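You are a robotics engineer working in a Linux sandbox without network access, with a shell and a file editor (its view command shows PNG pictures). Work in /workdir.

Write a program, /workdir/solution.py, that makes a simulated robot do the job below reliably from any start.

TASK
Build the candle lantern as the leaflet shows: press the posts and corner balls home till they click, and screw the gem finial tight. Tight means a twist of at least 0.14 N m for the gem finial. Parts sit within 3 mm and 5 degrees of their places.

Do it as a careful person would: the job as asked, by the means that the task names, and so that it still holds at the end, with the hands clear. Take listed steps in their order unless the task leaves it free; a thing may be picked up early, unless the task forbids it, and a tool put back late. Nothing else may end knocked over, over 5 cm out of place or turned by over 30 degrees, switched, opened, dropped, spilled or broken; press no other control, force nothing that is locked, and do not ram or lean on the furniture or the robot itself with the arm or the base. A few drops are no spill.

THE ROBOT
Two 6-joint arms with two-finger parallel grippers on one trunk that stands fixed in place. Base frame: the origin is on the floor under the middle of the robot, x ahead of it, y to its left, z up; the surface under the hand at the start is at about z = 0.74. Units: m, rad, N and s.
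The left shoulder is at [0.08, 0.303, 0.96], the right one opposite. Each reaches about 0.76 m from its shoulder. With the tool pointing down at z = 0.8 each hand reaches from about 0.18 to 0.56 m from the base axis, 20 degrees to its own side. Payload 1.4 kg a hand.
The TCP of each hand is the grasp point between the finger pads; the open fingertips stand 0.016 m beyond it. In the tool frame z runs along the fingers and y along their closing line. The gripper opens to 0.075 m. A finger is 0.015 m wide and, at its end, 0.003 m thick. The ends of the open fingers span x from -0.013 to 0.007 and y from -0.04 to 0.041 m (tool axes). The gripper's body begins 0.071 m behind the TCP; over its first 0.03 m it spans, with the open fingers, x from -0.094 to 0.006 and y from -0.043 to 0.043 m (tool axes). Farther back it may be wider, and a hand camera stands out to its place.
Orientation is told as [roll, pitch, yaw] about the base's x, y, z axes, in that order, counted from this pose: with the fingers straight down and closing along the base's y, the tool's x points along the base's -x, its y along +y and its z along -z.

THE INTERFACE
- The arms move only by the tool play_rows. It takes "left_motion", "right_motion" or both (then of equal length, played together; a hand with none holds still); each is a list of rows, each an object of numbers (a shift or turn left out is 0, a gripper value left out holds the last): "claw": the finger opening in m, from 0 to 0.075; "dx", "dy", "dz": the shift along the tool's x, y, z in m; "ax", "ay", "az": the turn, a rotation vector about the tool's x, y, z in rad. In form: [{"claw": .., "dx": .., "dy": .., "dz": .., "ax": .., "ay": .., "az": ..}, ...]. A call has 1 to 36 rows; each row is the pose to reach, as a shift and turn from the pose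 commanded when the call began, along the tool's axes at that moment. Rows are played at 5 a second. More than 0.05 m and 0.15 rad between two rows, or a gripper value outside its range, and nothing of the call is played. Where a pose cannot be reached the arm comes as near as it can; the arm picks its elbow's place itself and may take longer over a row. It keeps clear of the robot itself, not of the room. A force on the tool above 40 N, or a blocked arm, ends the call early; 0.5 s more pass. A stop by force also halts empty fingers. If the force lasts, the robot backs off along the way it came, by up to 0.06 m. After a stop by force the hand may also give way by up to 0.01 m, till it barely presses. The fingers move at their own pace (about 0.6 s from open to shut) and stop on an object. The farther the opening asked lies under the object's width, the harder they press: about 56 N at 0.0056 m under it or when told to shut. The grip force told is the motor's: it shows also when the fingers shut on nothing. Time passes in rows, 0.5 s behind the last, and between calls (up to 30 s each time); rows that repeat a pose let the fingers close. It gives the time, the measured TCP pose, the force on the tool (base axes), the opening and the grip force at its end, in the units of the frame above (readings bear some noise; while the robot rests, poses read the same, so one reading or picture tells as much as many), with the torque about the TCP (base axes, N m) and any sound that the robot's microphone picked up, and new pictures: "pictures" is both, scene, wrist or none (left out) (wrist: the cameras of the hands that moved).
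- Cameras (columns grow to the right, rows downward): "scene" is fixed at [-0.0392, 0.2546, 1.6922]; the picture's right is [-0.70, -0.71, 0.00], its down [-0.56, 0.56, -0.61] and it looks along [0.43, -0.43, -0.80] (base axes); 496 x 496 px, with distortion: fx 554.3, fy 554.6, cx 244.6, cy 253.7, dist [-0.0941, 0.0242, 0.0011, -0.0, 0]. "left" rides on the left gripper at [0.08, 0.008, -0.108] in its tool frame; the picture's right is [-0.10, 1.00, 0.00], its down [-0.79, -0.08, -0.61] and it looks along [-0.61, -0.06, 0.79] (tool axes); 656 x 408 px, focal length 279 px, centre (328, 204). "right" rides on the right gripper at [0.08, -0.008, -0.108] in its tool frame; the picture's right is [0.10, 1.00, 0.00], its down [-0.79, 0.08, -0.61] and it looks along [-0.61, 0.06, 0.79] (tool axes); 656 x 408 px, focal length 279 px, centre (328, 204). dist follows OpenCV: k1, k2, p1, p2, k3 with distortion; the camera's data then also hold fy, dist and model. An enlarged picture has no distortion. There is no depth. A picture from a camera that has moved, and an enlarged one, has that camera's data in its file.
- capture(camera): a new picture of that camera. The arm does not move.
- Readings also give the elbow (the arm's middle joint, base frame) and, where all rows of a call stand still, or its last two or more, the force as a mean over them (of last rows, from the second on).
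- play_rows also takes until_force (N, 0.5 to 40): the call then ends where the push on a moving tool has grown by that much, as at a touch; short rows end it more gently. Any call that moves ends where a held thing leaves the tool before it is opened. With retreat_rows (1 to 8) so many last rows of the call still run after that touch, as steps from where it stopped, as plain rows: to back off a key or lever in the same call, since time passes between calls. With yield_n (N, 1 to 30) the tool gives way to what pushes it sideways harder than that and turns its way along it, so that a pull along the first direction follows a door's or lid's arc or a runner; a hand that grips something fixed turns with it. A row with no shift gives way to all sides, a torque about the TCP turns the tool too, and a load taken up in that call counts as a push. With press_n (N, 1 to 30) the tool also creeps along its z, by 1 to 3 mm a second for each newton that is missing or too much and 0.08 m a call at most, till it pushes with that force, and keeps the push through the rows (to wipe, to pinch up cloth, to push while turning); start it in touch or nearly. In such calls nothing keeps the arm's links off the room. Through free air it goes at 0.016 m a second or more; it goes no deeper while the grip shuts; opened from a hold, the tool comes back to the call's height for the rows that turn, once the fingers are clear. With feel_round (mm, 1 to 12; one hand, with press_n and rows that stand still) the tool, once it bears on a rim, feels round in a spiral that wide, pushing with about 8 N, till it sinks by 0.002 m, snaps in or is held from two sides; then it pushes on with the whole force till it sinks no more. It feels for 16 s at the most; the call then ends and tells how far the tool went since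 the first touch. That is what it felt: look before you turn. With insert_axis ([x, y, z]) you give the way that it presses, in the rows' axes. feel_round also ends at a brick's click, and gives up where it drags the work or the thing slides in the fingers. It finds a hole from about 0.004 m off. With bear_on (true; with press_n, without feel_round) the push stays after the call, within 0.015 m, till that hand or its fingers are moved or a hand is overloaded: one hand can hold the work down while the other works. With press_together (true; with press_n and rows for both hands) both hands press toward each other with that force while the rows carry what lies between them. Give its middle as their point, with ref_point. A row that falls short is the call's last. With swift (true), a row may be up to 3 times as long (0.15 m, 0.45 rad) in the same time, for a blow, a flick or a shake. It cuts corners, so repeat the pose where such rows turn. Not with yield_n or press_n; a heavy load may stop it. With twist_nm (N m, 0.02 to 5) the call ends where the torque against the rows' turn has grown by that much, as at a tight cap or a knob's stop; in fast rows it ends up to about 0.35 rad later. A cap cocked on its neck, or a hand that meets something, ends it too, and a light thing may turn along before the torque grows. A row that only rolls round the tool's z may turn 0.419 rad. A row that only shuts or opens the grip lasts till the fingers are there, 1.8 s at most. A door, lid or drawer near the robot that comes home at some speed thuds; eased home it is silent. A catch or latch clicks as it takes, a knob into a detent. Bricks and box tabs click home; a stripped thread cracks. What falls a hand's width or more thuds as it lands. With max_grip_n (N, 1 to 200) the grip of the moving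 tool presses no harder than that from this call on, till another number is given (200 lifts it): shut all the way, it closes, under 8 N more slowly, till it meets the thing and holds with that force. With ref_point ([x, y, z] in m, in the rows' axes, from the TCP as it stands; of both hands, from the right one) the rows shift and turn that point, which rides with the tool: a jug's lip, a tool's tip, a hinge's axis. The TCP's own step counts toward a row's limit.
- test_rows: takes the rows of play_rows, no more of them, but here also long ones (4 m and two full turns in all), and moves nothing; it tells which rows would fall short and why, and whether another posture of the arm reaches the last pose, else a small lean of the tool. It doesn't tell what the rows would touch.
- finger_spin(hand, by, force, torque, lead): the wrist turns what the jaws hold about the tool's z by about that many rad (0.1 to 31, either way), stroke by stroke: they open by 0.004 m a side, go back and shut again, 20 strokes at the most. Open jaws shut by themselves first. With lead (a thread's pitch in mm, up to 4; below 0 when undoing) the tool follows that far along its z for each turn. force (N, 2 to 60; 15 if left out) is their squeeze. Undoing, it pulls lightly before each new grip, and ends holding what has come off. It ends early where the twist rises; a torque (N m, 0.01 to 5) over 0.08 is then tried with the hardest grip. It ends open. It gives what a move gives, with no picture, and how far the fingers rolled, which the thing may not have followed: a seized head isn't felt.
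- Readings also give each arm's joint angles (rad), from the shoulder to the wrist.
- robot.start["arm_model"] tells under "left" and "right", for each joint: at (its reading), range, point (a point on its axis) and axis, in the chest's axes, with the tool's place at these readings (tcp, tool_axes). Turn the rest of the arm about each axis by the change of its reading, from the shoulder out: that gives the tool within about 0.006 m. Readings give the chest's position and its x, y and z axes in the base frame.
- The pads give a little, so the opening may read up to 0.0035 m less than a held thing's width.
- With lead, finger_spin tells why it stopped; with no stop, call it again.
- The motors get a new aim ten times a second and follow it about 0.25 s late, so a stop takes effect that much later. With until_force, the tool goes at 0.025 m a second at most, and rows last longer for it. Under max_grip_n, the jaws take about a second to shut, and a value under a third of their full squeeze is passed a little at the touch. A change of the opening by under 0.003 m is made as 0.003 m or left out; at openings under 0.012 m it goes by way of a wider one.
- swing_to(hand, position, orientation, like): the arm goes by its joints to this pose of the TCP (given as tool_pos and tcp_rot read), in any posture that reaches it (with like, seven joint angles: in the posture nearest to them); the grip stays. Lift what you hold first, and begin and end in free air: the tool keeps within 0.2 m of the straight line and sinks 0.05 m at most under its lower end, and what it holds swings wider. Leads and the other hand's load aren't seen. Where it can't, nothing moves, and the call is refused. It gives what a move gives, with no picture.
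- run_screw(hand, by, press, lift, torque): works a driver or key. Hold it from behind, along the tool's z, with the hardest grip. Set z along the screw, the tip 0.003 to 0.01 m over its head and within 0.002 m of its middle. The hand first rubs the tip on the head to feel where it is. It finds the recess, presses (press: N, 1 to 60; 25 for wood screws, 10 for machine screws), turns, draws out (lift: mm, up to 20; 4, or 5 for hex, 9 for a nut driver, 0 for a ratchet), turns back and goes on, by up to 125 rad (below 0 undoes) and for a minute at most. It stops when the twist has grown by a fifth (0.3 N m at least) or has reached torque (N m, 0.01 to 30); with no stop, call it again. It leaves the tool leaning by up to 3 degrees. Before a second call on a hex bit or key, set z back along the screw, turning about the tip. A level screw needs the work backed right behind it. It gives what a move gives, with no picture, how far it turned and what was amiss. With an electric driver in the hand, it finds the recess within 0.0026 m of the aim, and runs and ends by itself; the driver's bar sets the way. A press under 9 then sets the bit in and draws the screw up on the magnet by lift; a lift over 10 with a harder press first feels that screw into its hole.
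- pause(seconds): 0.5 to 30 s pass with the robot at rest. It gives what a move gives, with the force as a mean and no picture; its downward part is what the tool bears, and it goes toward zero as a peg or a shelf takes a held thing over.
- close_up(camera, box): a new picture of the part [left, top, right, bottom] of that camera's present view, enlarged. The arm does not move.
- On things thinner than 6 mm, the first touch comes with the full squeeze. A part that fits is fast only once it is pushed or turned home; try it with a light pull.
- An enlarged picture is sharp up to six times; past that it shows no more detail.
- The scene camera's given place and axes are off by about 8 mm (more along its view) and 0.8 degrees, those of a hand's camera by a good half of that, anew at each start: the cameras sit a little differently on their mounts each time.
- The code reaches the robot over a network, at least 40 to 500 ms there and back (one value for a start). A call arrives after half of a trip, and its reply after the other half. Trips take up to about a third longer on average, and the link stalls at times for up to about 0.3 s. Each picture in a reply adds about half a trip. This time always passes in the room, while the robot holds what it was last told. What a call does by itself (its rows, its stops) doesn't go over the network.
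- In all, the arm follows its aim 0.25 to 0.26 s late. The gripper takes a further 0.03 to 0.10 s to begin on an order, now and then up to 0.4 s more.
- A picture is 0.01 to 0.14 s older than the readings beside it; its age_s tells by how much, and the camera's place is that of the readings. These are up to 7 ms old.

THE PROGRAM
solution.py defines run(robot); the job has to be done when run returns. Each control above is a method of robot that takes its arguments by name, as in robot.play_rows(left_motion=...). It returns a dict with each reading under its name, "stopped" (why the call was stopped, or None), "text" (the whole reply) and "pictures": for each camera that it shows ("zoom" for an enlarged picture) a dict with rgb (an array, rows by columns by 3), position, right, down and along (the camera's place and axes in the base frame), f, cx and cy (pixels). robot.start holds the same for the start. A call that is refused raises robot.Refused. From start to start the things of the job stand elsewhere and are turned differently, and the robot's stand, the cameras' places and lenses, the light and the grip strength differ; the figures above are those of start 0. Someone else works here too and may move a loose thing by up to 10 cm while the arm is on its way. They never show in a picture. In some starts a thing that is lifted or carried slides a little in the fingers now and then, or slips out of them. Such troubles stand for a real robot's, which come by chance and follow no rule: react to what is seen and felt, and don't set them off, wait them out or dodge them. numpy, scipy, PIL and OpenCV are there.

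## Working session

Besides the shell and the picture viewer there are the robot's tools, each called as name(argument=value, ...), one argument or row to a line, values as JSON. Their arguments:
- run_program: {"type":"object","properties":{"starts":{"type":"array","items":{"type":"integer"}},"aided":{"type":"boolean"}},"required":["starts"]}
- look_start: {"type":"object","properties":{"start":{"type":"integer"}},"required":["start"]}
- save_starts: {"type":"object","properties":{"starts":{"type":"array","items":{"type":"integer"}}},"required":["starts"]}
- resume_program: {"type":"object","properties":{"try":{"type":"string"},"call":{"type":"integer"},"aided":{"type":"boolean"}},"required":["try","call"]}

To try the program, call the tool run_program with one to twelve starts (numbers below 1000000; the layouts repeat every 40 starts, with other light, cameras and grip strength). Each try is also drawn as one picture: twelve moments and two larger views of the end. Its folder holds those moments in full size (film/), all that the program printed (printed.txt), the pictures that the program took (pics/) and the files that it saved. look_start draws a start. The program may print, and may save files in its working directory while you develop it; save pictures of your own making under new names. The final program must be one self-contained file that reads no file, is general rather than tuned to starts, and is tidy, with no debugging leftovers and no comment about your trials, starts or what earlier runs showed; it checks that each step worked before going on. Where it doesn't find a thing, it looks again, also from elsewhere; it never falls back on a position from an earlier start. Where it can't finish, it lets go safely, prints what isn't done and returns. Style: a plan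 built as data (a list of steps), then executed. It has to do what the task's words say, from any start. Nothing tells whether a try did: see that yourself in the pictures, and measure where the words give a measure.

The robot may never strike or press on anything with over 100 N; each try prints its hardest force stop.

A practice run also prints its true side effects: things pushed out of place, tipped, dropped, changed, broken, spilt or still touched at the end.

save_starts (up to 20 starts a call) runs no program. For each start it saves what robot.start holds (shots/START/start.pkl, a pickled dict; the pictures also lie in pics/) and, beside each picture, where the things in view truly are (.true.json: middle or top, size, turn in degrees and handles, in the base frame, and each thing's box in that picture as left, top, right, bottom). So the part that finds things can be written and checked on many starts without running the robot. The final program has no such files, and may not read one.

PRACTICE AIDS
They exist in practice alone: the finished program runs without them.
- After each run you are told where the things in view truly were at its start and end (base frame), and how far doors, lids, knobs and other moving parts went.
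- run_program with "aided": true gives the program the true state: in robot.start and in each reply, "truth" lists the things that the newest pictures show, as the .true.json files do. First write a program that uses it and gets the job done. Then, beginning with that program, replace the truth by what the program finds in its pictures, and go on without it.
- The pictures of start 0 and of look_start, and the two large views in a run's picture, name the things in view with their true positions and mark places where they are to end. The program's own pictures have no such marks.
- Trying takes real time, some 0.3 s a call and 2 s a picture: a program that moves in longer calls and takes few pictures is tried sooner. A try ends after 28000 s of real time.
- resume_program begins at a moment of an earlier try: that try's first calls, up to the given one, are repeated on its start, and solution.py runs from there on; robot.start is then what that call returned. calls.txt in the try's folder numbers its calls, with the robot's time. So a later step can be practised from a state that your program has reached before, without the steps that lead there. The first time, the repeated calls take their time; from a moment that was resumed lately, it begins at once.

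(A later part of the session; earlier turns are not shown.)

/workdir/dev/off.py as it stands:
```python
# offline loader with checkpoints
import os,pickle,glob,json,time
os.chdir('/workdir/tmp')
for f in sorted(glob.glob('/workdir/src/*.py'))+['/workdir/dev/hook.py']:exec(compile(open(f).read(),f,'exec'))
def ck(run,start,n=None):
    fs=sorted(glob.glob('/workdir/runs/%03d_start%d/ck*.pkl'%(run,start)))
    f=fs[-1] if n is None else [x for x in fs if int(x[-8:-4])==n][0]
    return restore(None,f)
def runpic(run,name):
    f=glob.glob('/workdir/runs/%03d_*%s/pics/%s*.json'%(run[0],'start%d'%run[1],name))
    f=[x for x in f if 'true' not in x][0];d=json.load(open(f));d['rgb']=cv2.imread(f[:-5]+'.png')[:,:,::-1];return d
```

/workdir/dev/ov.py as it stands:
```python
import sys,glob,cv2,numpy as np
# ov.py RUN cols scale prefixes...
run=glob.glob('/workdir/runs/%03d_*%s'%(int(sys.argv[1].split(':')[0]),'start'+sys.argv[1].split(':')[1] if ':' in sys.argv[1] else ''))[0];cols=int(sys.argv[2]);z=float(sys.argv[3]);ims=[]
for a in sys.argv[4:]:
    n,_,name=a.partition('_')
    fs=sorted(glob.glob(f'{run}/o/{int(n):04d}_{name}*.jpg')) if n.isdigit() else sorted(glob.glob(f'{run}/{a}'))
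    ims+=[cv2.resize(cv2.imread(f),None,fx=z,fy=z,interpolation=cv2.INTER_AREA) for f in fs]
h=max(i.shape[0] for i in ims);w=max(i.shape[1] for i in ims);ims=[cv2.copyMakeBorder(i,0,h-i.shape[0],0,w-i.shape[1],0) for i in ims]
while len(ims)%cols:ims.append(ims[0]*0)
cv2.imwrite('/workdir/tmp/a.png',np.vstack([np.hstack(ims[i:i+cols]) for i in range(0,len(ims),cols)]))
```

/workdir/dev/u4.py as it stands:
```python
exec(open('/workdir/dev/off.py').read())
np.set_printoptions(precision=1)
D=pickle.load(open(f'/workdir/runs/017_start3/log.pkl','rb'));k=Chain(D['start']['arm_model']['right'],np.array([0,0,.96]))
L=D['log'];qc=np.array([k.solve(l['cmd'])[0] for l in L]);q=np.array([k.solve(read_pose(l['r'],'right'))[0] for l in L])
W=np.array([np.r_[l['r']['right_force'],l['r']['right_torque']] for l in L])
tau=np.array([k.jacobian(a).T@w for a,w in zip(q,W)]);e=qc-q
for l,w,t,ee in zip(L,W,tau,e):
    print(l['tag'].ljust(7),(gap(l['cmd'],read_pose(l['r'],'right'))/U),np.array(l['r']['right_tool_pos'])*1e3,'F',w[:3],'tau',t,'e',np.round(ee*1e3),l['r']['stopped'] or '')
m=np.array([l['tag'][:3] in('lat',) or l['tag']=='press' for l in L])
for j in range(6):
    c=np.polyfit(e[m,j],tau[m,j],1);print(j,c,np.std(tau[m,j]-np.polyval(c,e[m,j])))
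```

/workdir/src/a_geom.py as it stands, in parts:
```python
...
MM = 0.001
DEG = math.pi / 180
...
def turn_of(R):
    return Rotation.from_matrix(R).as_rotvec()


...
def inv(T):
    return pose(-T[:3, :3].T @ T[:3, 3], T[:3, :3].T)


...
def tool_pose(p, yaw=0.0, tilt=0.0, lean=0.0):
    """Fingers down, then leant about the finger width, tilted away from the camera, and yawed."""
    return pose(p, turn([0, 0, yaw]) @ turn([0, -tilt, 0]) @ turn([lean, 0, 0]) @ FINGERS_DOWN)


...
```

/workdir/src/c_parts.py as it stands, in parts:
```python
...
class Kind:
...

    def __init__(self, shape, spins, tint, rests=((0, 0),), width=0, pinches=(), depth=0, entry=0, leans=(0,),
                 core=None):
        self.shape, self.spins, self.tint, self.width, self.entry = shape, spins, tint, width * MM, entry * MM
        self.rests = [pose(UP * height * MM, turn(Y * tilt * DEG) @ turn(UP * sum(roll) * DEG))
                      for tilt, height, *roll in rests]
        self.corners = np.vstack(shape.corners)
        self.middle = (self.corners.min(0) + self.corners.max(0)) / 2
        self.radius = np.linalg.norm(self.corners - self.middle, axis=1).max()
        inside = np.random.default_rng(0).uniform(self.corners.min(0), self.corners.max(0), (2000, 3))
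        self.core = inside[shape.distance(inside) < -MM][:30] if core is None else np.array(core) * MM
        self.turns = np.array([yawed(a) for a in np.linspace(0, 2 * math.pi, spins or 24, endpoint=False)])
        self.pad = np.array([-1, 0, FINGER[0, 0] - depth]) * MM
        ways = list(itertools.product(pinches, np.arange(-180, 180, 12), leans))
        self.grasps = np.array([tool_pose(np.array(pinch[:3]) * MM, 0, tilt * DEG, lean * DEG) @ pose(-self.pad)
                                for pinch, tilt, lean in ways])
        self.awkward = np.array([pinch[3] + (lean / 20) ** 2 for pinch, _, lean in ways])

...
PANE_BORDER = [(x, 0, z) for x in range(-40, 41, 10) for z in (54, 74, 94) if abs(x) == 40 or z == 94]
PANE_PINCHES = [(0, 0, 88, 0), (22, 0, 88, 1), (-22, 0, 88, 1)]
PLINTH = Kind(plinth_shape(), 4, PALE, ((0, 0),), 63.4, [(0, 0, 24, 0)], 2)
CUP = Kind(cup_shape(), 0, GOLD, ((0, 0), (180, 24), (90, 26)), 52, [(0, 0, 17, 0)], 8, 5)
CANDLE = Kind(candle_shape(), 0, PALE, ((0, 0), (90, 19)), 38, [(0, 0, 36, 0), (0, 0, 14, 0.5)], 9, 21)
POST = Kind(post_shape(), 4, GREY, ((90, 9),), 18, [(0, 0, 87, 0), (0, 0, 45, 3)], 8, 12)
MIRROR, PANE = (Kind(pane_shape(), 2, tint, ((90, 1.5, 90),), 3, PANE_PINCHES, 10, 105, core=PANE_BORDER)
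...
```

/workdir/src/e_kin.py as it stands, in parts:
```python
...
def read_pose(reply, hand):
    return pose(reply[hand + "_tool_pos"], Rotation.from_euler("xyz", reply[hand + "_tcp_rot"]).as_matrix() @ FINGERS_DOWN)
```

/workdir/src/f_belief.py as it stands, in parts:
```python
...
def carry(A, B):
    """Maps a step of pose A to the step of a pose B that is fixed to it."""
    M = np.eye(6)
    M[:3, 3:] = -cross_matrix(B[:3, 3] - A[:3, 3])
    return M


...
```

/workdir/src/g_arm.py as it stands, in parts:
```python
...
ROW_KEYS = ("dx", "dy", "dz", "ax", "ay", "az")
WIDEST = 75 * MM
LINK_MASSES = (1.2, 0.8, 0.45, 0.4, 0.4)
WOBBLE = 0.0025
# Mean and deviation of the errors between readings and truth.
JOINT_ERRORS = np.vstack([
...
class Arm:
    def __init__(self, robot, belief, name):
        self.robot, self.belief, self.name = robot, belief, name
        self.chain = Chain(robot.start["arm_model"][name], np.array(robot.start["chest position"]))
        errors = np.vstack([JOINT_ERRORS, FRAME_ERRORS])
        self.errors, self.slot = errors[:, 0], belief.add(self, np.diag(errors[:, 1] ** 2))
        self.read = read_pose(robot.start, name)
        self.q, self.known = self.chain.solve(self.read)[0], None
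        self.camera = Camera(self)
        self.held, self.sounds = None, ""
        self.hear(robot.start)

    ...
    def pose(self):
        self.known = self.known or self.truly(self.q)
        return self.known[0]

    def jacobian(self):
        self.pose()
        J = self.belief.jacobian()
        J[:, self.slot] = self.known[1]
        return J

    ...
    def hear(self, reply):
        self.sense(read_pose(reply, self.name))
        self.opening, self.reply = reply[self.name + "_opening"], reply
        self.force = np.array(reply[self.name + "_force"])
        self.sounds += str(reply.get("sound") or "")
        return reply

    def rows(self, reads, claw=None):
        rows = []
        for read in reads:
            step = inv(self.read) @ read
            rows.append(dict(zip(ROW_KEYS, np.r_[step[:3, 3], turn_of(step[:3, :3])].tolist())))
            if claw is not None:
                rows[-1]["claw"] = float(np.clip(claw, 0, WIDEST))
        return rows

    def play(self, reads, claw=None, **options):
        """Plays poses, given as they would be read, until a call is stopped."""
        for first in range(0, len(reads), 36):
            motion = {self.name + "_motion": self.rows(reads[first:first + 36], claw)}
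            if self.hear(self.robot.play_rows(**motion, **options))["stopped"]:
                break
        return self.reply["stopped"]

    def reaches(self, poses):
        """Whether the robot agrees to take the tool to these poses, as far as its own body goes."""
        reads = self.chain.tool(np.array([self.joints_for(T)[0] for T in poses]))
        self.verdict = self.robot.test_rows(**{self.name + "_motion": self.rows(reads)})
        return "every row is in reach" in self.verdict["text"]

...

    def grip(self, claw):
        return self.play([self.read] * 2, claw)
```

```bash
cd /workdir && python dev/u4.py
```

```text
        [ 0.8 -2.2  1.3  0.1  0.4  0.1] [ 329.2 -297.8  978.7] F [-3.9 -1.1 -0.8] tau [-0.3  0.1  1.1  0.9  0.1  0. ] e [ -7.   9. -15.  12.  -1.  -9.] 
go      [ 3.9  5.7 -1.6 -0.1 -0.4 -1.1] [ 373.1 -110.7  928.6] F [-4.1 -6.  -0.4] tau [-0.8  0.1  1.6  1.3  0.2 -0.6] e [ 11.  15. -16.  -5.   4.  30.] 
free    [  6.7 -34.4 -56.3 -13.5  -2.6  -1.8] [370.3 -70.6 853.3] F [-1.  -3.9 20.8] tau [-0.7 -7.  -3.8  0.6 -2.7 -0.2] e [  9.  89.  47. -83. 235.  34.] 
press   [  6.8 -41.3 -65.8 -15.8  -3.2  -2. ] [370.2 -63.7 842.8] F [-2.2 -4.3 22.9] tau [-0.5 -7.6 -3.7  0.9 -3.1 -0.3] e [  8. 105.  51. -95. 275.  35.] 
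press   [  7.  -43.2 -67.3 -16.6  -3.4  -2.2] [370.  -61.8 839.3] F [-1.2 -5.2 24.3] tau [-1.  -8.2 -4.2  0.7 -3.1 -0.2] e [  9. 106.  50. -94. 290.  38.] 
press   [  7.2 -44.7 -69.7 -17.1  -3.6  -2.1] [369.8 -60.3 836.7] F [-2.2 -4.2 24.6] tau [-0.4 -8.2 -4.   0.9 -3.4 -0.3] e [  9. 110.  50. -98. 299.  37.] 
press   [  6.5 -46.7 -71.6 -17.9  -3.7  -2.2] [370.5 -58.3 833.6] F [-3.3 -5.  25.3] tau [-0.4 -8.3 -3.6  1.1 -3.4 -0.3] e [ 10. 111.  52. -97. 313.  39.] 
press   [  6.7 -48.2 -74.1 -18.4  -3.9  -2.3] [370.3 -56.8 831.1] F [-1.8 -4.6 26.3] tau [-0.6 -8.9 -4.4  0.8 -3.6 -0.2] e [   9.  116.   53. -102.  322.   38.] 
press   [  6.6 -50.  -76.4 -19.   -4.1  -2.3] [370.4 -55.  828.4] F [-2.5 -5.5 27. ] tau [-0.7 -9.  -4.1  1.  -3.6 -0.3] e [   9.  119.   54. -106.  332.   38.] 
press   [  6.7 -49.8 -67.4 -19.   -4.1  -2.3] [370.3 -55.2 829.4] F [-1.4 -4.  23.4] tau [-0.5 -8.1 -4.1  0.5 -3.4 -0.2] e [  9.  96.  49. -79. 332.  39.] 
press   [  7.8 -47.7 -59.1 -18.3  -4.3  -2. ] [369.2 -57.3 831.1] F [-0.4 -4.9 19.3] tau [-1.1 -6.7 -3.4  0.4 -2.9 -0.3] e [ 10.  79.  42. -61. 323.  35.] 
press   [  7.8 -47.6 -64.9 -18.3  -4.4  -1.9] [369.2 -57.4 829.9] F [-2.4 -5.2 21.1] tau [-0.7 -7.  -3.   0.9 -3.2 -0.3] e [ 10.  93.  46. -81. 323.  33.] 
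free    [  8.5 -33.8 -40.6 -13.4  -3.7  -1.1] [368.5 -71.2 837.6] F [-0.7 -3.2 13.9] tau [-0.6 -4.7 -2.4  0.4 -2.3 -0.3] e [ 10.  55.  29. -48. 240.  25.] 
touch   [  6.7 -36.1 -57.9 -14.2  -3.1  -1.5] [370.3 -68.9 834.9] F [-1.9 -5.  22.3] tau [-0.8 -7.3 -3.5  0.9 -2.9 -0.3] e [ 10.  95.  41. -85. 248.  30.] 
press_n [  7.4 -34.7 -60.4 -13.7  -3.4  -1.4] [369.6 -70.3 837.4] F [-0.4 -3.8 15.2] tau [-0.8 -5.2 -2.7  0.4 -2.4 -0.2] e [  10.   99.   48. -105.  243.   30.] 
still   [  7.4 -34.7 -60.4 -13.7  -3.4  -1.4] [369.6 -70.3 837.4] F [-0.4 -3.6 15. ] tau [-0.7 -5.1 -2.7  0.4 -2.4 -0.3] e [  10.   99.   48. -105.  243.   30.] 
up      [  7.4 -29.  -54.  -11.9  -3.   -1.2] [369.6 -76.  841. ] F [ 0.3 -4.  12.1] tau [-1.1 -4.1 -2.2  0.3 -1.8 -0.2] e [ 11.  92.  41. -96. 211.  28.] 
up      [  7.8 -24.2 -47.2 -10.1  -2.8  -1. ] [369.2 -80.8 844.2] F [-0.8 -3.2 10.2] tau [-0.6 -3.3 -1.6  0.5 -1.7 -0.3] e [ 11.  80.  39. -92. 182.  25.] 
up      [  7.1 -20.5 -43.5  -8.8  -2.4  -0.9] [369.9 -84.5 850.5] F [ 0.3 -2.9  9.8] tau [-0.8 -3.3 -1.9  0.2 -1.5 -0.2] e [ 10.  74.  39. -89. 158.  24.] 
up      [  6.2 -17.3 -39.7  -7.7  -2.2  -0.8] [370.8 -87.7 856.7] F [-0.7 -3.6  9.1] tau [-0.8 -3.  -1.4  0.5 -1.2 -0.2] e [ 11.  65.  41. -86. 138.  24.] 
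up      [  6.5 -11.2 -32.2  -5.6  -1.8  -0.7] [370.5 -93.8 869.2] F [-0.4 -2.1  5.8] tau [-0.4 -1.9 -0.9  0.3 -1.  -0.2] e [ 10.  54.  34. -76. 102.  22.] 
up      [ 2.3 13.9 -1.8  3.9 -1.  -0.9] [ 374.7 -118.9  928.8] F [ 3.6 -0.4 -3.1] tau [-0.6  0.7 -0.4 -1.1  0.4 -0. ] e [  7. -12.  30. -62. -55.  21.] 
go      [ -1.9 -19.1  -8.8  -3.5   1.    0.5] [ 266.9 -165.9  914.8] F [3.  1.4 0.9] tau [-0.1 -0.3 -1.2 -0.7 -0.1  0.1] e [-38.  13.  14.  12.  51. -48.] 
free    [ -6.5 -25.2 -10.6  -3.7   1.5   1. ] [ 271.5 -159.8  786.6] F [-3.1 -0.7  3. ] tau [ 0.3 -0.1  0.9  0.8 -0.2 -0.1] e [-54.  22.  20.   6.  51. -73.] 
press   [ -5.5 -26.6 -10.5  -3.7   1.5   0.9] [ 270.5 -158.4  766.5] F [-0.2  0.   1.2] tau [ 0.1 -0.2 -0.1  0.1 -0.1 -0. ] e [-61.  26.  16.   7.  51. -79.] 
press   [ -4.7 -26.7 -10.5  -3.7   1.4   0.9] [ 269.7 -158.3  761.5] F [ 0.1 -1.   1.6] tau [-0.2 -0.3 -0.1  0.1  0.1 -0. ] e [-63.  28.  13.   6.  51. -80.] 
press   [ -4.9 -27.3 -12.9  -3.7   1.4   0.8] [ 269.9 -157.7  758.9] F [-2.  -1.5  7.1] tau [-0.  -1.1  0.   0.5 -0.1 -0.1] e [-65.  38.  16.  -6.  51. -80.] 
press   [ -5.  -27.3 -17.4  -3.7   1.1   0.9] [ 270.  -157.7  758.4] F [-3.2 -2.8 12.4] tau [-0.1 -2.   0.1  0.8 -0.2 -0.2] e [-63.  55.  22. -34.  53. -81.] 
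press   [ -4.9 -27.3 -21.9  -3.7   1.    0.9] [ 269.9 -157.7  757.9] F [-2.2 -3.4 19. ] tau [-0.4 -3.6 -1.1  0.7 -0.3 -0.1] e [-63.  74.  26. -59.  54. -80.] 
press   [ -5.2 -27.  -26.4  -4.    0.5   0.9] [ 270.2 -158.   757.4] F [-3.4 -6.8 27.8] tau [-0.9 -5.  -1.2  1.2 -0.3 -0.2] e [-55.  89.  34. -88.  62. -72.] 
press   [ -5.4 -27.2 -17.3  -4.    0.5   0.9] [ 270.4 -157.8  758.3] F [-0.4 -4.2 12.3] tau [-0.8 -2.3 -0.8  0.4  0.1 -0.1] e [-56.  46.  33. -44.  62. -72.] 
press   [ -5.1 -27.8  -8.4  -4.1   0.6   0.8] [ 270.1 -157.2  759.4] F [ 2.5 -0.1 -0.6] tau [-0.3 -0.2 -0.9 -0.4  0.2  0.1] e [-59.   8.  26.   2.  62. -73.] 
press   [ -5.5 -28.1 -14.7  -4.1   0.7   0.7] [ 270.5 -156.9  758.7] F [ 0.4 -2.8  8.7] tau [-0.6 -1.8 -0.9  0.1  0.1 -0. ] e [-59.  36.  29. -25.  62. -73.] 
lat0    [ -7.4 -24.7 -14.7  -3.7   0.9   1.4] [ 270.1 -156.2  758.7] F [ 1.9 -3.   7.8] tau [-0.9 -1.8 -1.3 -0.1  0.3  0.1] e [-48.  37.  31. -29.  53. -73.] 
lat0    [ -4.1 -30.4 -14.7  -4.4   0.6   0.4] [ 271.4 -158.7  758.7] F [-0.1  0.6  6.7] tau [ 0.2 -1.4 -0.9  0.  -0.4 -0. ] e [-68.  35.  28. -26.  67. -75.] 
lat1    [ -9.6 -29.3 -18.5  -4.7   1.6   1.3] [ 270.5 -157.1  758.3] F [ 1.1 -4.7 13.5] tau [-1.1 -2.9 -1.5  0.1  0.2 -0. ] e [-55.  53.  29. -25.  67. -78.] 
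lat1    [ -1.8 -26.4 -10.8  -4.   -0.3   1.1] [ 270.9 -157.2  759.1] F [ 1.9 -0.5  3.5] tau [-0.4 -1.  -1.1 -0.3  0.1  0.1] e [-56.  19.  26. -23.  65. -76.] 
lat2    [-14.  -30.8 -16.8  -4.8   2.3   1.1] [ 270.2 -157.1  758.6] F [ 2.1 -2.  11.7] tau [-0.7 -2.8 -2.1 -0.3 -0.1  0.1] e [-57.  42.  36. -10.  65. -77.] 
lat2    [  2.7 -24.8 -12.4  -3.8  -0.8   1.2] [ 271.1 -157.3  758.8] F [-2.9 -3.   5.5] tau [-0.3 -0.5  0.9  0.8 -0.  -0.1] e [-55.  31.  17. -36.  65. -77.] 
lat3    [-10.2 -29.4 -14.6  -4.6   1.3   1.1] [ 270.6 -157.1  758.7] F [ 2.1 -1.6  7. ] tau [-0.7 -1.7 -1.5 -0.2  0.1  0.1] e [-55.  31.  35. -15.  67. -75.] 
lat3    [ -1.4 -26.  -14.8  -4.1  -0.3   1. ] [ 271.  -157.5  758.8] F [-0.1 -0.6  8.6] tau [-0.1 -1.8 -1.   0.1 -0.2  0. ] e [-53.  37.  26. -41.  67. -73.] 
lat4    [ -4.6 -30.4 -15.3  -5.3   0.5   1. ] [ 270.7 -157.8  758.5] F [-2.  -1.5  8.3] tau [-0.1 -1.3 -0.   0.5 -0.3 -0.1] e [-56.  38.  25. -21.  82. -74.] 
lat4    [ -6.4 -25.1 -14.   -3.4   1.1   1. ] [ 270.3 -156.8  758.9] F [-0.6 -2.4  6.8] tau [-0.4 -1.2 -0.3  0.3 -0.  -0.1] e [-57.  38.  25. -21.  47. -75.] 
free    [ -1.4 -25.2  -7.1  -3.9   0.7   1. ] [ 266.4 -159.8  783.1] F [ 0.5  0.6 -1. ] tau [ 0.   0.1 -0.2 -0.2 -0.   0. ] e [-57.  14.   7.  17.  59. -76.] 
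touch   [ -4.9 -26.9 -11.1  -4.2   1.2   1. ] [ 269.9 -158.1  767.1] F [-0.8  0.1  1.3] tau [ 0.1 -0.1  0.2  0.2 -0.2 -0. ] e [-57.  27.  16.   4.  60. -76.] 
press_n [ -5.  -27.7  -2.4  -4.2   1.2   1. ] [ 270.  -157.3  758.4] F [-2.7 -2.5 12.9] tau [-0.1 -2.1 -0.2  0.8 -0.3 -0.1] e [-60. -10.  11.  47.  60. -79.] 
still   [ -5.  -27.7  -2.5  -4.2   1.2   1. ] [ 270.  -157.3  758.5] F [-1.8 -3.1 12.6] tau [-0.5 -2.2 -0.5  0.6 -0.1 -0. ] e [-60. -10.  11.  46.  60. -79.] 
up      [ -5.2 -27.7   6.6  -4.2   1.2   1. ] [ 270.2 -157.3  759.4] F [ 1.8 -0.1 -0.2] tau [-0.2 -0.2 -0.7 -0.3  0.2  0. ] e [-60. -48.   4.  91.  60. -79.] 
up      [ -2.5 -26.7   7.8  -4.1   0.8   1. ] [ 267.5 -158.3  768.2] F [-0.6 -1.4  0. ] tau [-0.2  0.2  0.5  0.3  0.1 -0.1] e [-60. -48.  -5.  94.  60. -78.] 
up      [ -1.1 -24.9   7.8  -4.    0.7   1.1] [ 266.1 -160.1  778.2] F [-1.2  0.  -0.9] tau [ 0.2  0.4  0.6  0.3 -0.  -0.1] e [-55. -41. -14.  94.  60. -75.] 
up      [ -0.6 -24.1   8.   -4.    0.7   1.1] [ 265.6 -160.9  788. ] F [ 0.3 -0.1 -0.5] tau [-0.1  0.  -0.1 -0.1  0.   0. ] e [-53. -38. -19.  95.  60. -73.] 
up      [ -0.4 -23.    8.   -3.9   0.7   1.1] [ 265.4 -162.   808. ] F [-0.6  0.1 -1.3] tau [ 0.1  0.4  0.5  0.2 -0.   0. ] e [-50. -32. -23.  91.  58. -70.] 
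up      [  1.  -18.2   8.2  -3.9   0.8   1.1] [ 264.  -166.8  897.8] F [0. 1. 0.] tau [ 0.2 -0.  -0.1 -0.1 -0.2  0.1] e [-33.   2. -49.  84.  59. -53.] 
free    [-3.2  0.1 -2.8 -0.1  0.3 -0.2] [ 268.2 -185.1  778.8] F [-0.8 -0.1  1.3] tau [ 0.  -0.1  0.2  0.2 -0.1  0. ] e [  5.   5.  11. -11.   0.   9.] 
until   [ -3.7  -0.8 -42.2  -0.2   0.5  -0.3] [ 268.7 -184.2  758.2] F [0.5 0.3 0.6] tau [ 0.  -0.2 -0.3 -0.1 -0.   0. ] e [   2.  185.   22. -198.    0.    8.] stopped in row 4 (right hand): the force on the tool changed by as much as was asked; the commanded pose now lies on the row's line, as far along as the tool got
still   [-0.2  0.4  0.  -0.   0.   0.1] [ 268.9 -184.6  758.2] F [ 1.4 -0.5 -0.1] tau [-0.2 -0.2 -0.5 -0.3  0.2 -0. ] e [ 2. -0.  0. -0.  0.  1.] 
up      [ 1.5  1.8  3.   0.1 -0.3  0. ] [ 267.2 -186.   805.2] F [-0.8  0.5 -1.7] tau [ 0.2  0.4  0.5  0.1 -0.   0. ] e [ 5. -7. -8. 10. -0.  5.] 
0 [-4.3 -0.6] 0.3154266969942068
1 [-89.7   1.7] 0.6867776375375199
2 [-122.6    2.4] 0.42083907272466203
3 [-10.2  -0.1] 0.28710572023232933
4 [-12.8   0.7] 0.21296715092238952
5 [-2.  -0.2] 0.07342039235827806
```

View /workdir/runs/017_start3/film.png

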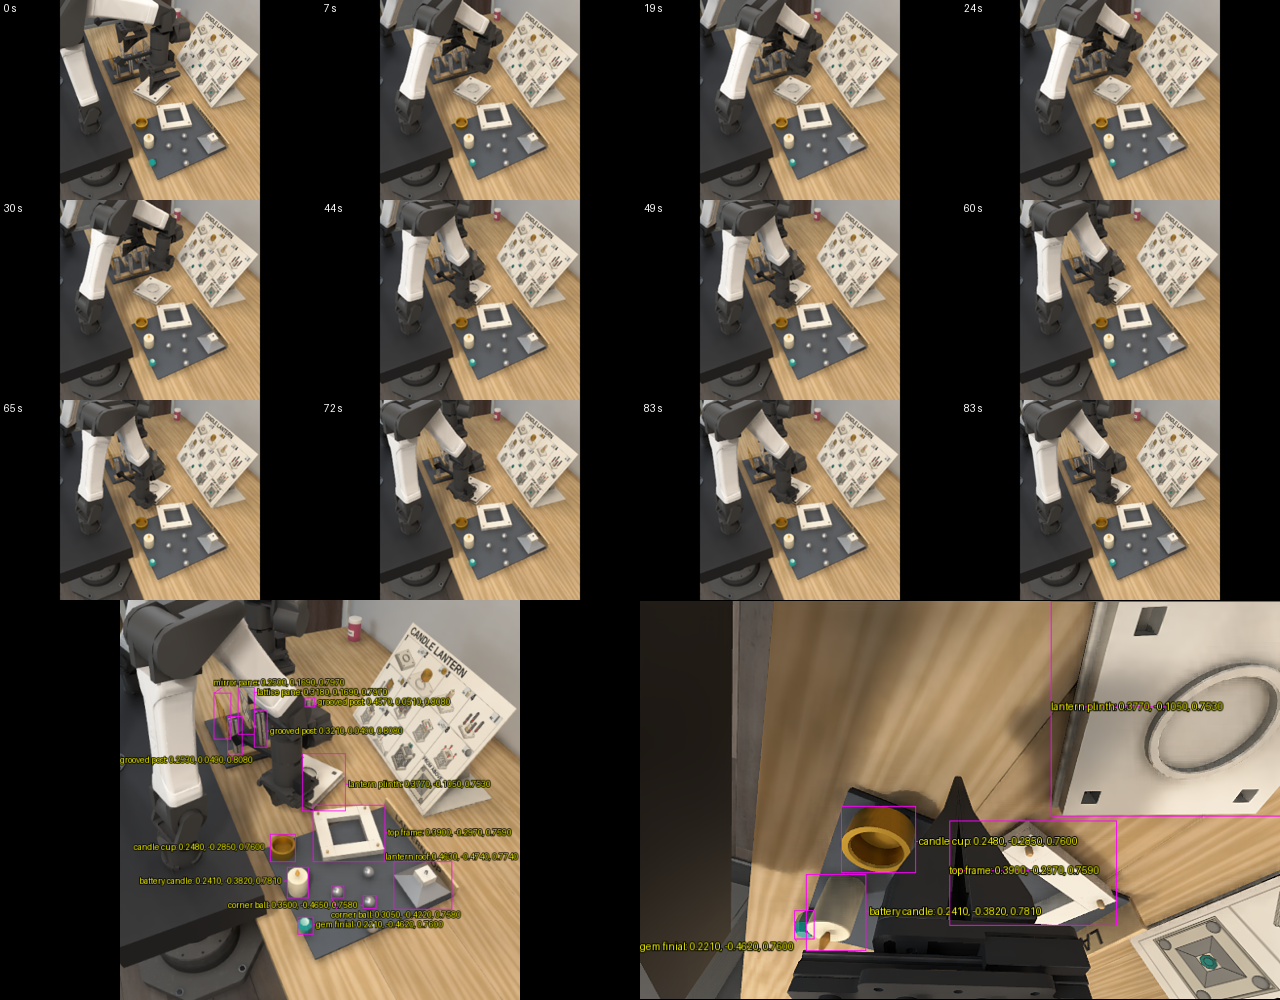

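```bash
cd /workdir
cut -c1-170 runs/014_start3/log.txt | sed -n '/\[55 /,/\[72 /p'; python dev/ov.py 14 3 0.7 58 61 67 68 69 70
```

```text
[55 84 31s] FETCH cup right cost 1.5 tilt 0
[56 91 31s] play_rows r 19 [ 165.97  -28.47  180.34    1.9    -0.52 -118.7 ]  F[ 2. -0.  0.] T[ 0.03  0.06 -0.02] w64.7 
[57 91 32s]   measure r cup True sup 0.78 seen 0.98 surp 6 moved [ 0.7  2.3  2.8  0.6 -0.8  2.5] z3.7
[58 91 32s]   measure r right True sup 0.80 seen 0.92 surp 0 moved [-0.1 -0.1  0.1  0.   0.   0. ] z2.5
[59 93 32s] play_rows r 3 [ 1.42  2.45 19.68  0.57 -0.8  -2.62] {'until_force': 18} F[0. 0. 1.] T[-0.01  0.07 -0.05] w64.7 
[60 93 32s]   measure r cup True sup 0.73 seen 1.00 surp 0 moved [ 0.2  0.3  0.3  0.1 -0.1  0.6] z3.4
[61 93 32s]   measure r right True sup 0.82 seen 0.92 surp 0 moved [-0. -0.  0.  0.  0.  0.] z2.5
[62 95 32s] play_rows r 2 [ 1.69  1.1  13.25 -0.41  0.01 -0.11] {'until_force': 18} F[-5. -0.  1.] T[-0.04  0.   -0.07] w64.7 
[63 96 32s] play_rows r 1 [-1.25 -1.5  -0.66 -0.07  0.02  0.03] {'until_force': 18} F[-2. -0.  0.] T[-0.03  0.01  0.02] w64.7 
[64 97 32s] play_rows r 2 [0. 0. 0. 0. 0. 0.]  F[-1. -0. -0.] T[-0.03  0.    0.03] w51.0 
[65 100 33s] play_rows r 8 [ -2.25  -0.88 -35.63   0.03  -0.03  -0.  ]  F[-0.  0. -3.] T[-0.02 -0.06 -0.05] w50.7 
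[66 100 33s]   measure r cup True sup 0.75 seen 0.86 surp 15 moved [  0.5   0.2 -13.7  -0.2  -0.9   0. ] z3.3
[66 100 33s] PLACE costs [0.25 0.25 0.26]
[67 104 33s] play_rows r 18 [-223.46  -25.72   -4.09   -1.62   -1.06  106.65]  F[-1. -1.  2.] T[ 0.    0.05 -0.01] w50.7 
[68 104 33s]   measure r cup True sup 0.69 seen 0.90 surp 1 moved [ 0.3 -0.3 -0.4 -0.3 -0.2 -0. ] z3.5
[69 104 34s]   measure r plinth True sup 0.52 seen 0.65 surp 1 moved [-1.1 -0.4 -1.1 -0.1  0.2 -0.1] z1.6
[69 104 34s] ALIGN [ -3.98  -0.16 -15.13  -0.11   1.25  -0.33]
[70 107 34s] play_rows r 4 [ 2.19 -3.75 15.2   0.99  0.84  0.39]  F[-3.  0.  2.] T[-0.05  0.06 -0.02] w50.7 
[71 108 34s] play_rows r 1 [-0.66  1.09 -0.81 -0.08  0.05 -0.05]  F[-2. -1. -0.] T[-0.02 -0.01 -0.02] w50.7 
[72 109 34s] play_rows r 1 [-1.27  1.39 -1.93 -0.25 -0.06 -0.06]  F[-2. -1.  0.] T[ 0.04 -0.05 -0.01] w50.7 
```

View /workdir/tmp/a.png

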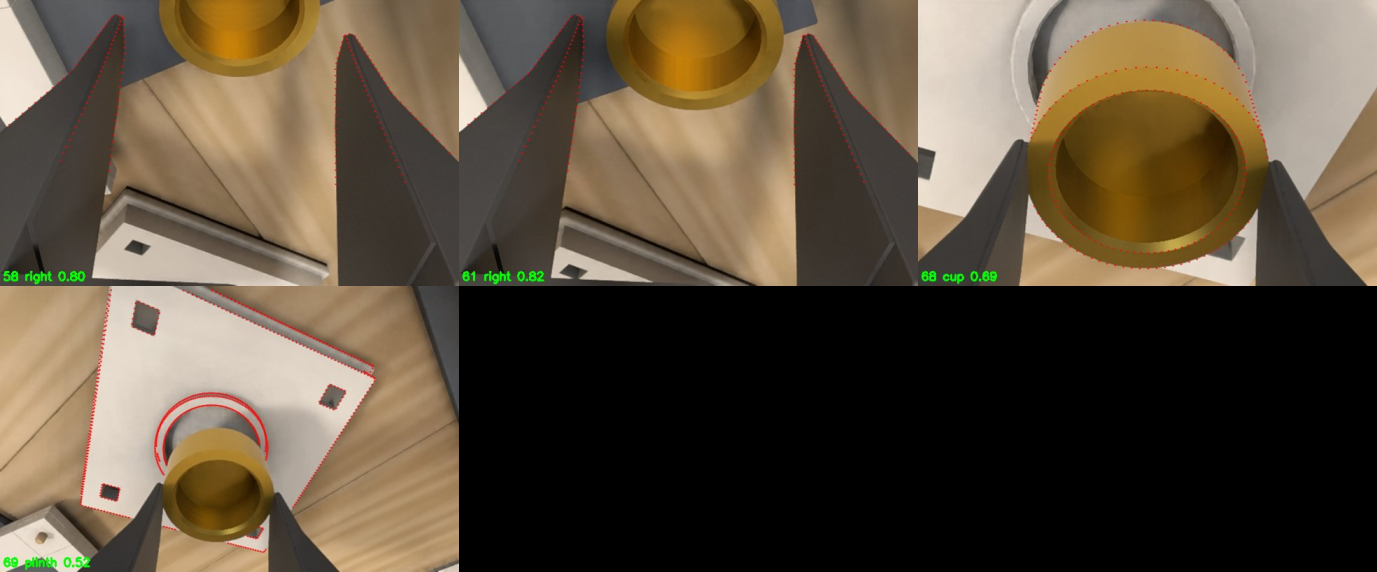

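```bash
cd /workdir && python - <<'EOF'
import re
def sub(f,a,b,n=1):
    s=open(f).read();assert a in s,(f,a);open(f,'w').write(s.replace(a,b,n))
g='src/g_arm.py'
sub(g,'WOBBLE = 0.0025\n','STIFFNESS = np.array([80, 80, 80, 10, 10, 10])   # of the joints, N m per rad\nWOBBLE = 0.0025\n')
sub(g,'self.read = read_pose(robot.start, name)\n','self.read = self.rest = read_pose(robot.start, name)\n')
sub(g,'reply.get("sound")','reply.get("heard")')
s=open(g).read();i=s.index('    def rows(self')
j=s.index('    def reaches(self')
s=s[:i]+'''    def rows(self, reads, claw=None):
        rows = []
        for read in reads:
            step = inv(self.rest) @ read
            rows.append(dict(zip(ROW_KEYS, np.r_[step[:3, 3], turn_of(step[:3, :3])].tolist())))
            if claw is not None:
                rows[-1]["claw"] = float(np.clip(claw, 0, WIDEST))
        return rows

    def play(self, reads, claw=None, touching=False, **options):
        """Plays poses, given as they would be read, until a call is stopped. Rows count from rest, the pose that the
        arm takes when nothing holds it back; so in free air each call makes up for the error of the one before."""
        for first in range(0, len(reads), 36):
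            batch = reads[first:first + 36]
            stopped = self.hear(self.robot.play_rows(**{self.name + "_motion": self.rows(batch, claw)}, **options))["stopped"]
            self.rest = batch[-1] if touching and not stopped else self.read
            if stopped:
                return stopped

'''+s[j:]
i=s.index('    def grip(self')
s=s[:i]+'''    def grip(self, claw):
        return self.play([self.rest] * 2, claw, touching=True)

    def bearing(self, force, point):
        """The pose to command so that the tool, kept where it is, pushes straight down at one of its own points."""
        tool = self.chain.tool(self.q)
        lever = carry(tool, tool @ pose(point))[:3] @ self.chain.jacobian(self.q)
        return self.chain.tool(self.q - force * lever[2] / STIFFNESS)

    def press(self, force, point):
        """Pushes straight down and eases off again."""
        shares = np.r_[np.linspace(0.15, 1, 7), 1, 1, 0.7, 0.4, 0.15, 0.05]
        return self.play([self.bearing(force * share, point) for share in shares], touching=True)
'''
open(g,'w').write(s)
c='src/c_parts.py'
sub(c,'''entry=0, leans=(0,),
                 core=None):''','''entry=0, leans=(0,),
                 twists=(0,), core=None):''')
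sub(c,'''itertools.product(pinches, np.arange(-180, 180, 12), leans))''','''itertools.product(pinches, twists, np.arange(-180, 180, 12), leans))''')
sub(c,'''tool_pose(np.array(pinch[:3]) * MM, 0, tilt * DEG, lean * DEG) @ pose(-self.pad)
                                for pinch, tilt, lean in ways])''','''tool_pose(np.array(pinch[:3]) * MM, *np.radians(angles)) @ pose(-self.pad)
                                for pinch, *angles in ways])''')
sub(c,'for pinch, _, lean in ways','for pinch, _, _, lean in ways')
sub(c,'PANE_PINCHES = [(0, 0, 88, 0), (22, 0, 88, 1), (-22, 0, 88, 1)]','PANE_PINCHES = [(0, 0, 86, 1), (-14, 0, 76, 0), (14, 0, 76, 0), (-26, 0, 86, 2), (26, 0, 86, 2)]')
sub(c,'63.4, [(0, 0, 24, 0)], 2)','63.4, [(0, 0, 24, 0)], 2, 0, twists=(0, 30, 60))')
sub(c,'52, [(0, 0, 17, 0)], 8, 5)','52, [(0, 0, 16, 0)], 9, 5)')
sub(c,'[(0, 0, 36, 0), (0, 0, 14, 0.5)], 9, 21)','[(0, 0, 33, 0), (0, 0, 14, 0.5)], 9, 21)')
sub(c,'[(0, 0, 87, 0), (0, 0, 45, 3)], 8, 12)','[(0, 0, 76, 0), (0, 0, 87, 1), (0, 0, 45, 3)], 8, 12)')
EOF
sed -n '/def __init__(self, shape, spins/,/def yaws/p' src/c_parts.py
```

```text
    def __init__(self, shape, spins, tint, rests=((0, 0),), width=0, pinches=(), depth=0, entry=0, leans=(0,),
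                 twists=(0,), core=None):
        self.shape, self.spins, self.tint, self.width, self.entry = shape, spins, tint, width * MM, entry * MM
        self.rests = [pose(UP * height * MM, turn(Y * tilt * DEG) @ turn(UP * sum(roll) * DEG))
                      for tilt, height, *roll in rests]
        self.corners = np.vstack(shape.corners)
        self.middle = (self.corners.min(0) + self.corners.max(0)) / 2
        self.radius = np.linalg.norm(self.corners - self.middle, axis=1).max()
        inside = np.random.default_rng(0).uniform(self.corners.min(0), self.corners.max(0), (2000, 3))
        self.core = inside[shape.distance(inside) < -MM][:30] if core is None else np.array(core) * MM
        self.turns = np.array([yawed(a) for a in np.linspace(0, 2 * math.pi, spins or 24, endpoint=False)])
        self.pad = np.array([-1, 0, FINGER[0, 0] - depth]) * MM
        ways = list(itertools.product(pinches, twists, np.arange(-180, 180, 12), leans))
        self.grasps = np.array([tool_pose(np.array(pinch[:3]) * MM, *np.radians(angles)) @ pose(-self.pad)
                                for pinch, *angles in ways])
        self.awkward = np.array([pinch[3] + (lean / 20) ** 2 for pinch, _, _, lean in ways])

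    def yaws(self, rest, step):
```

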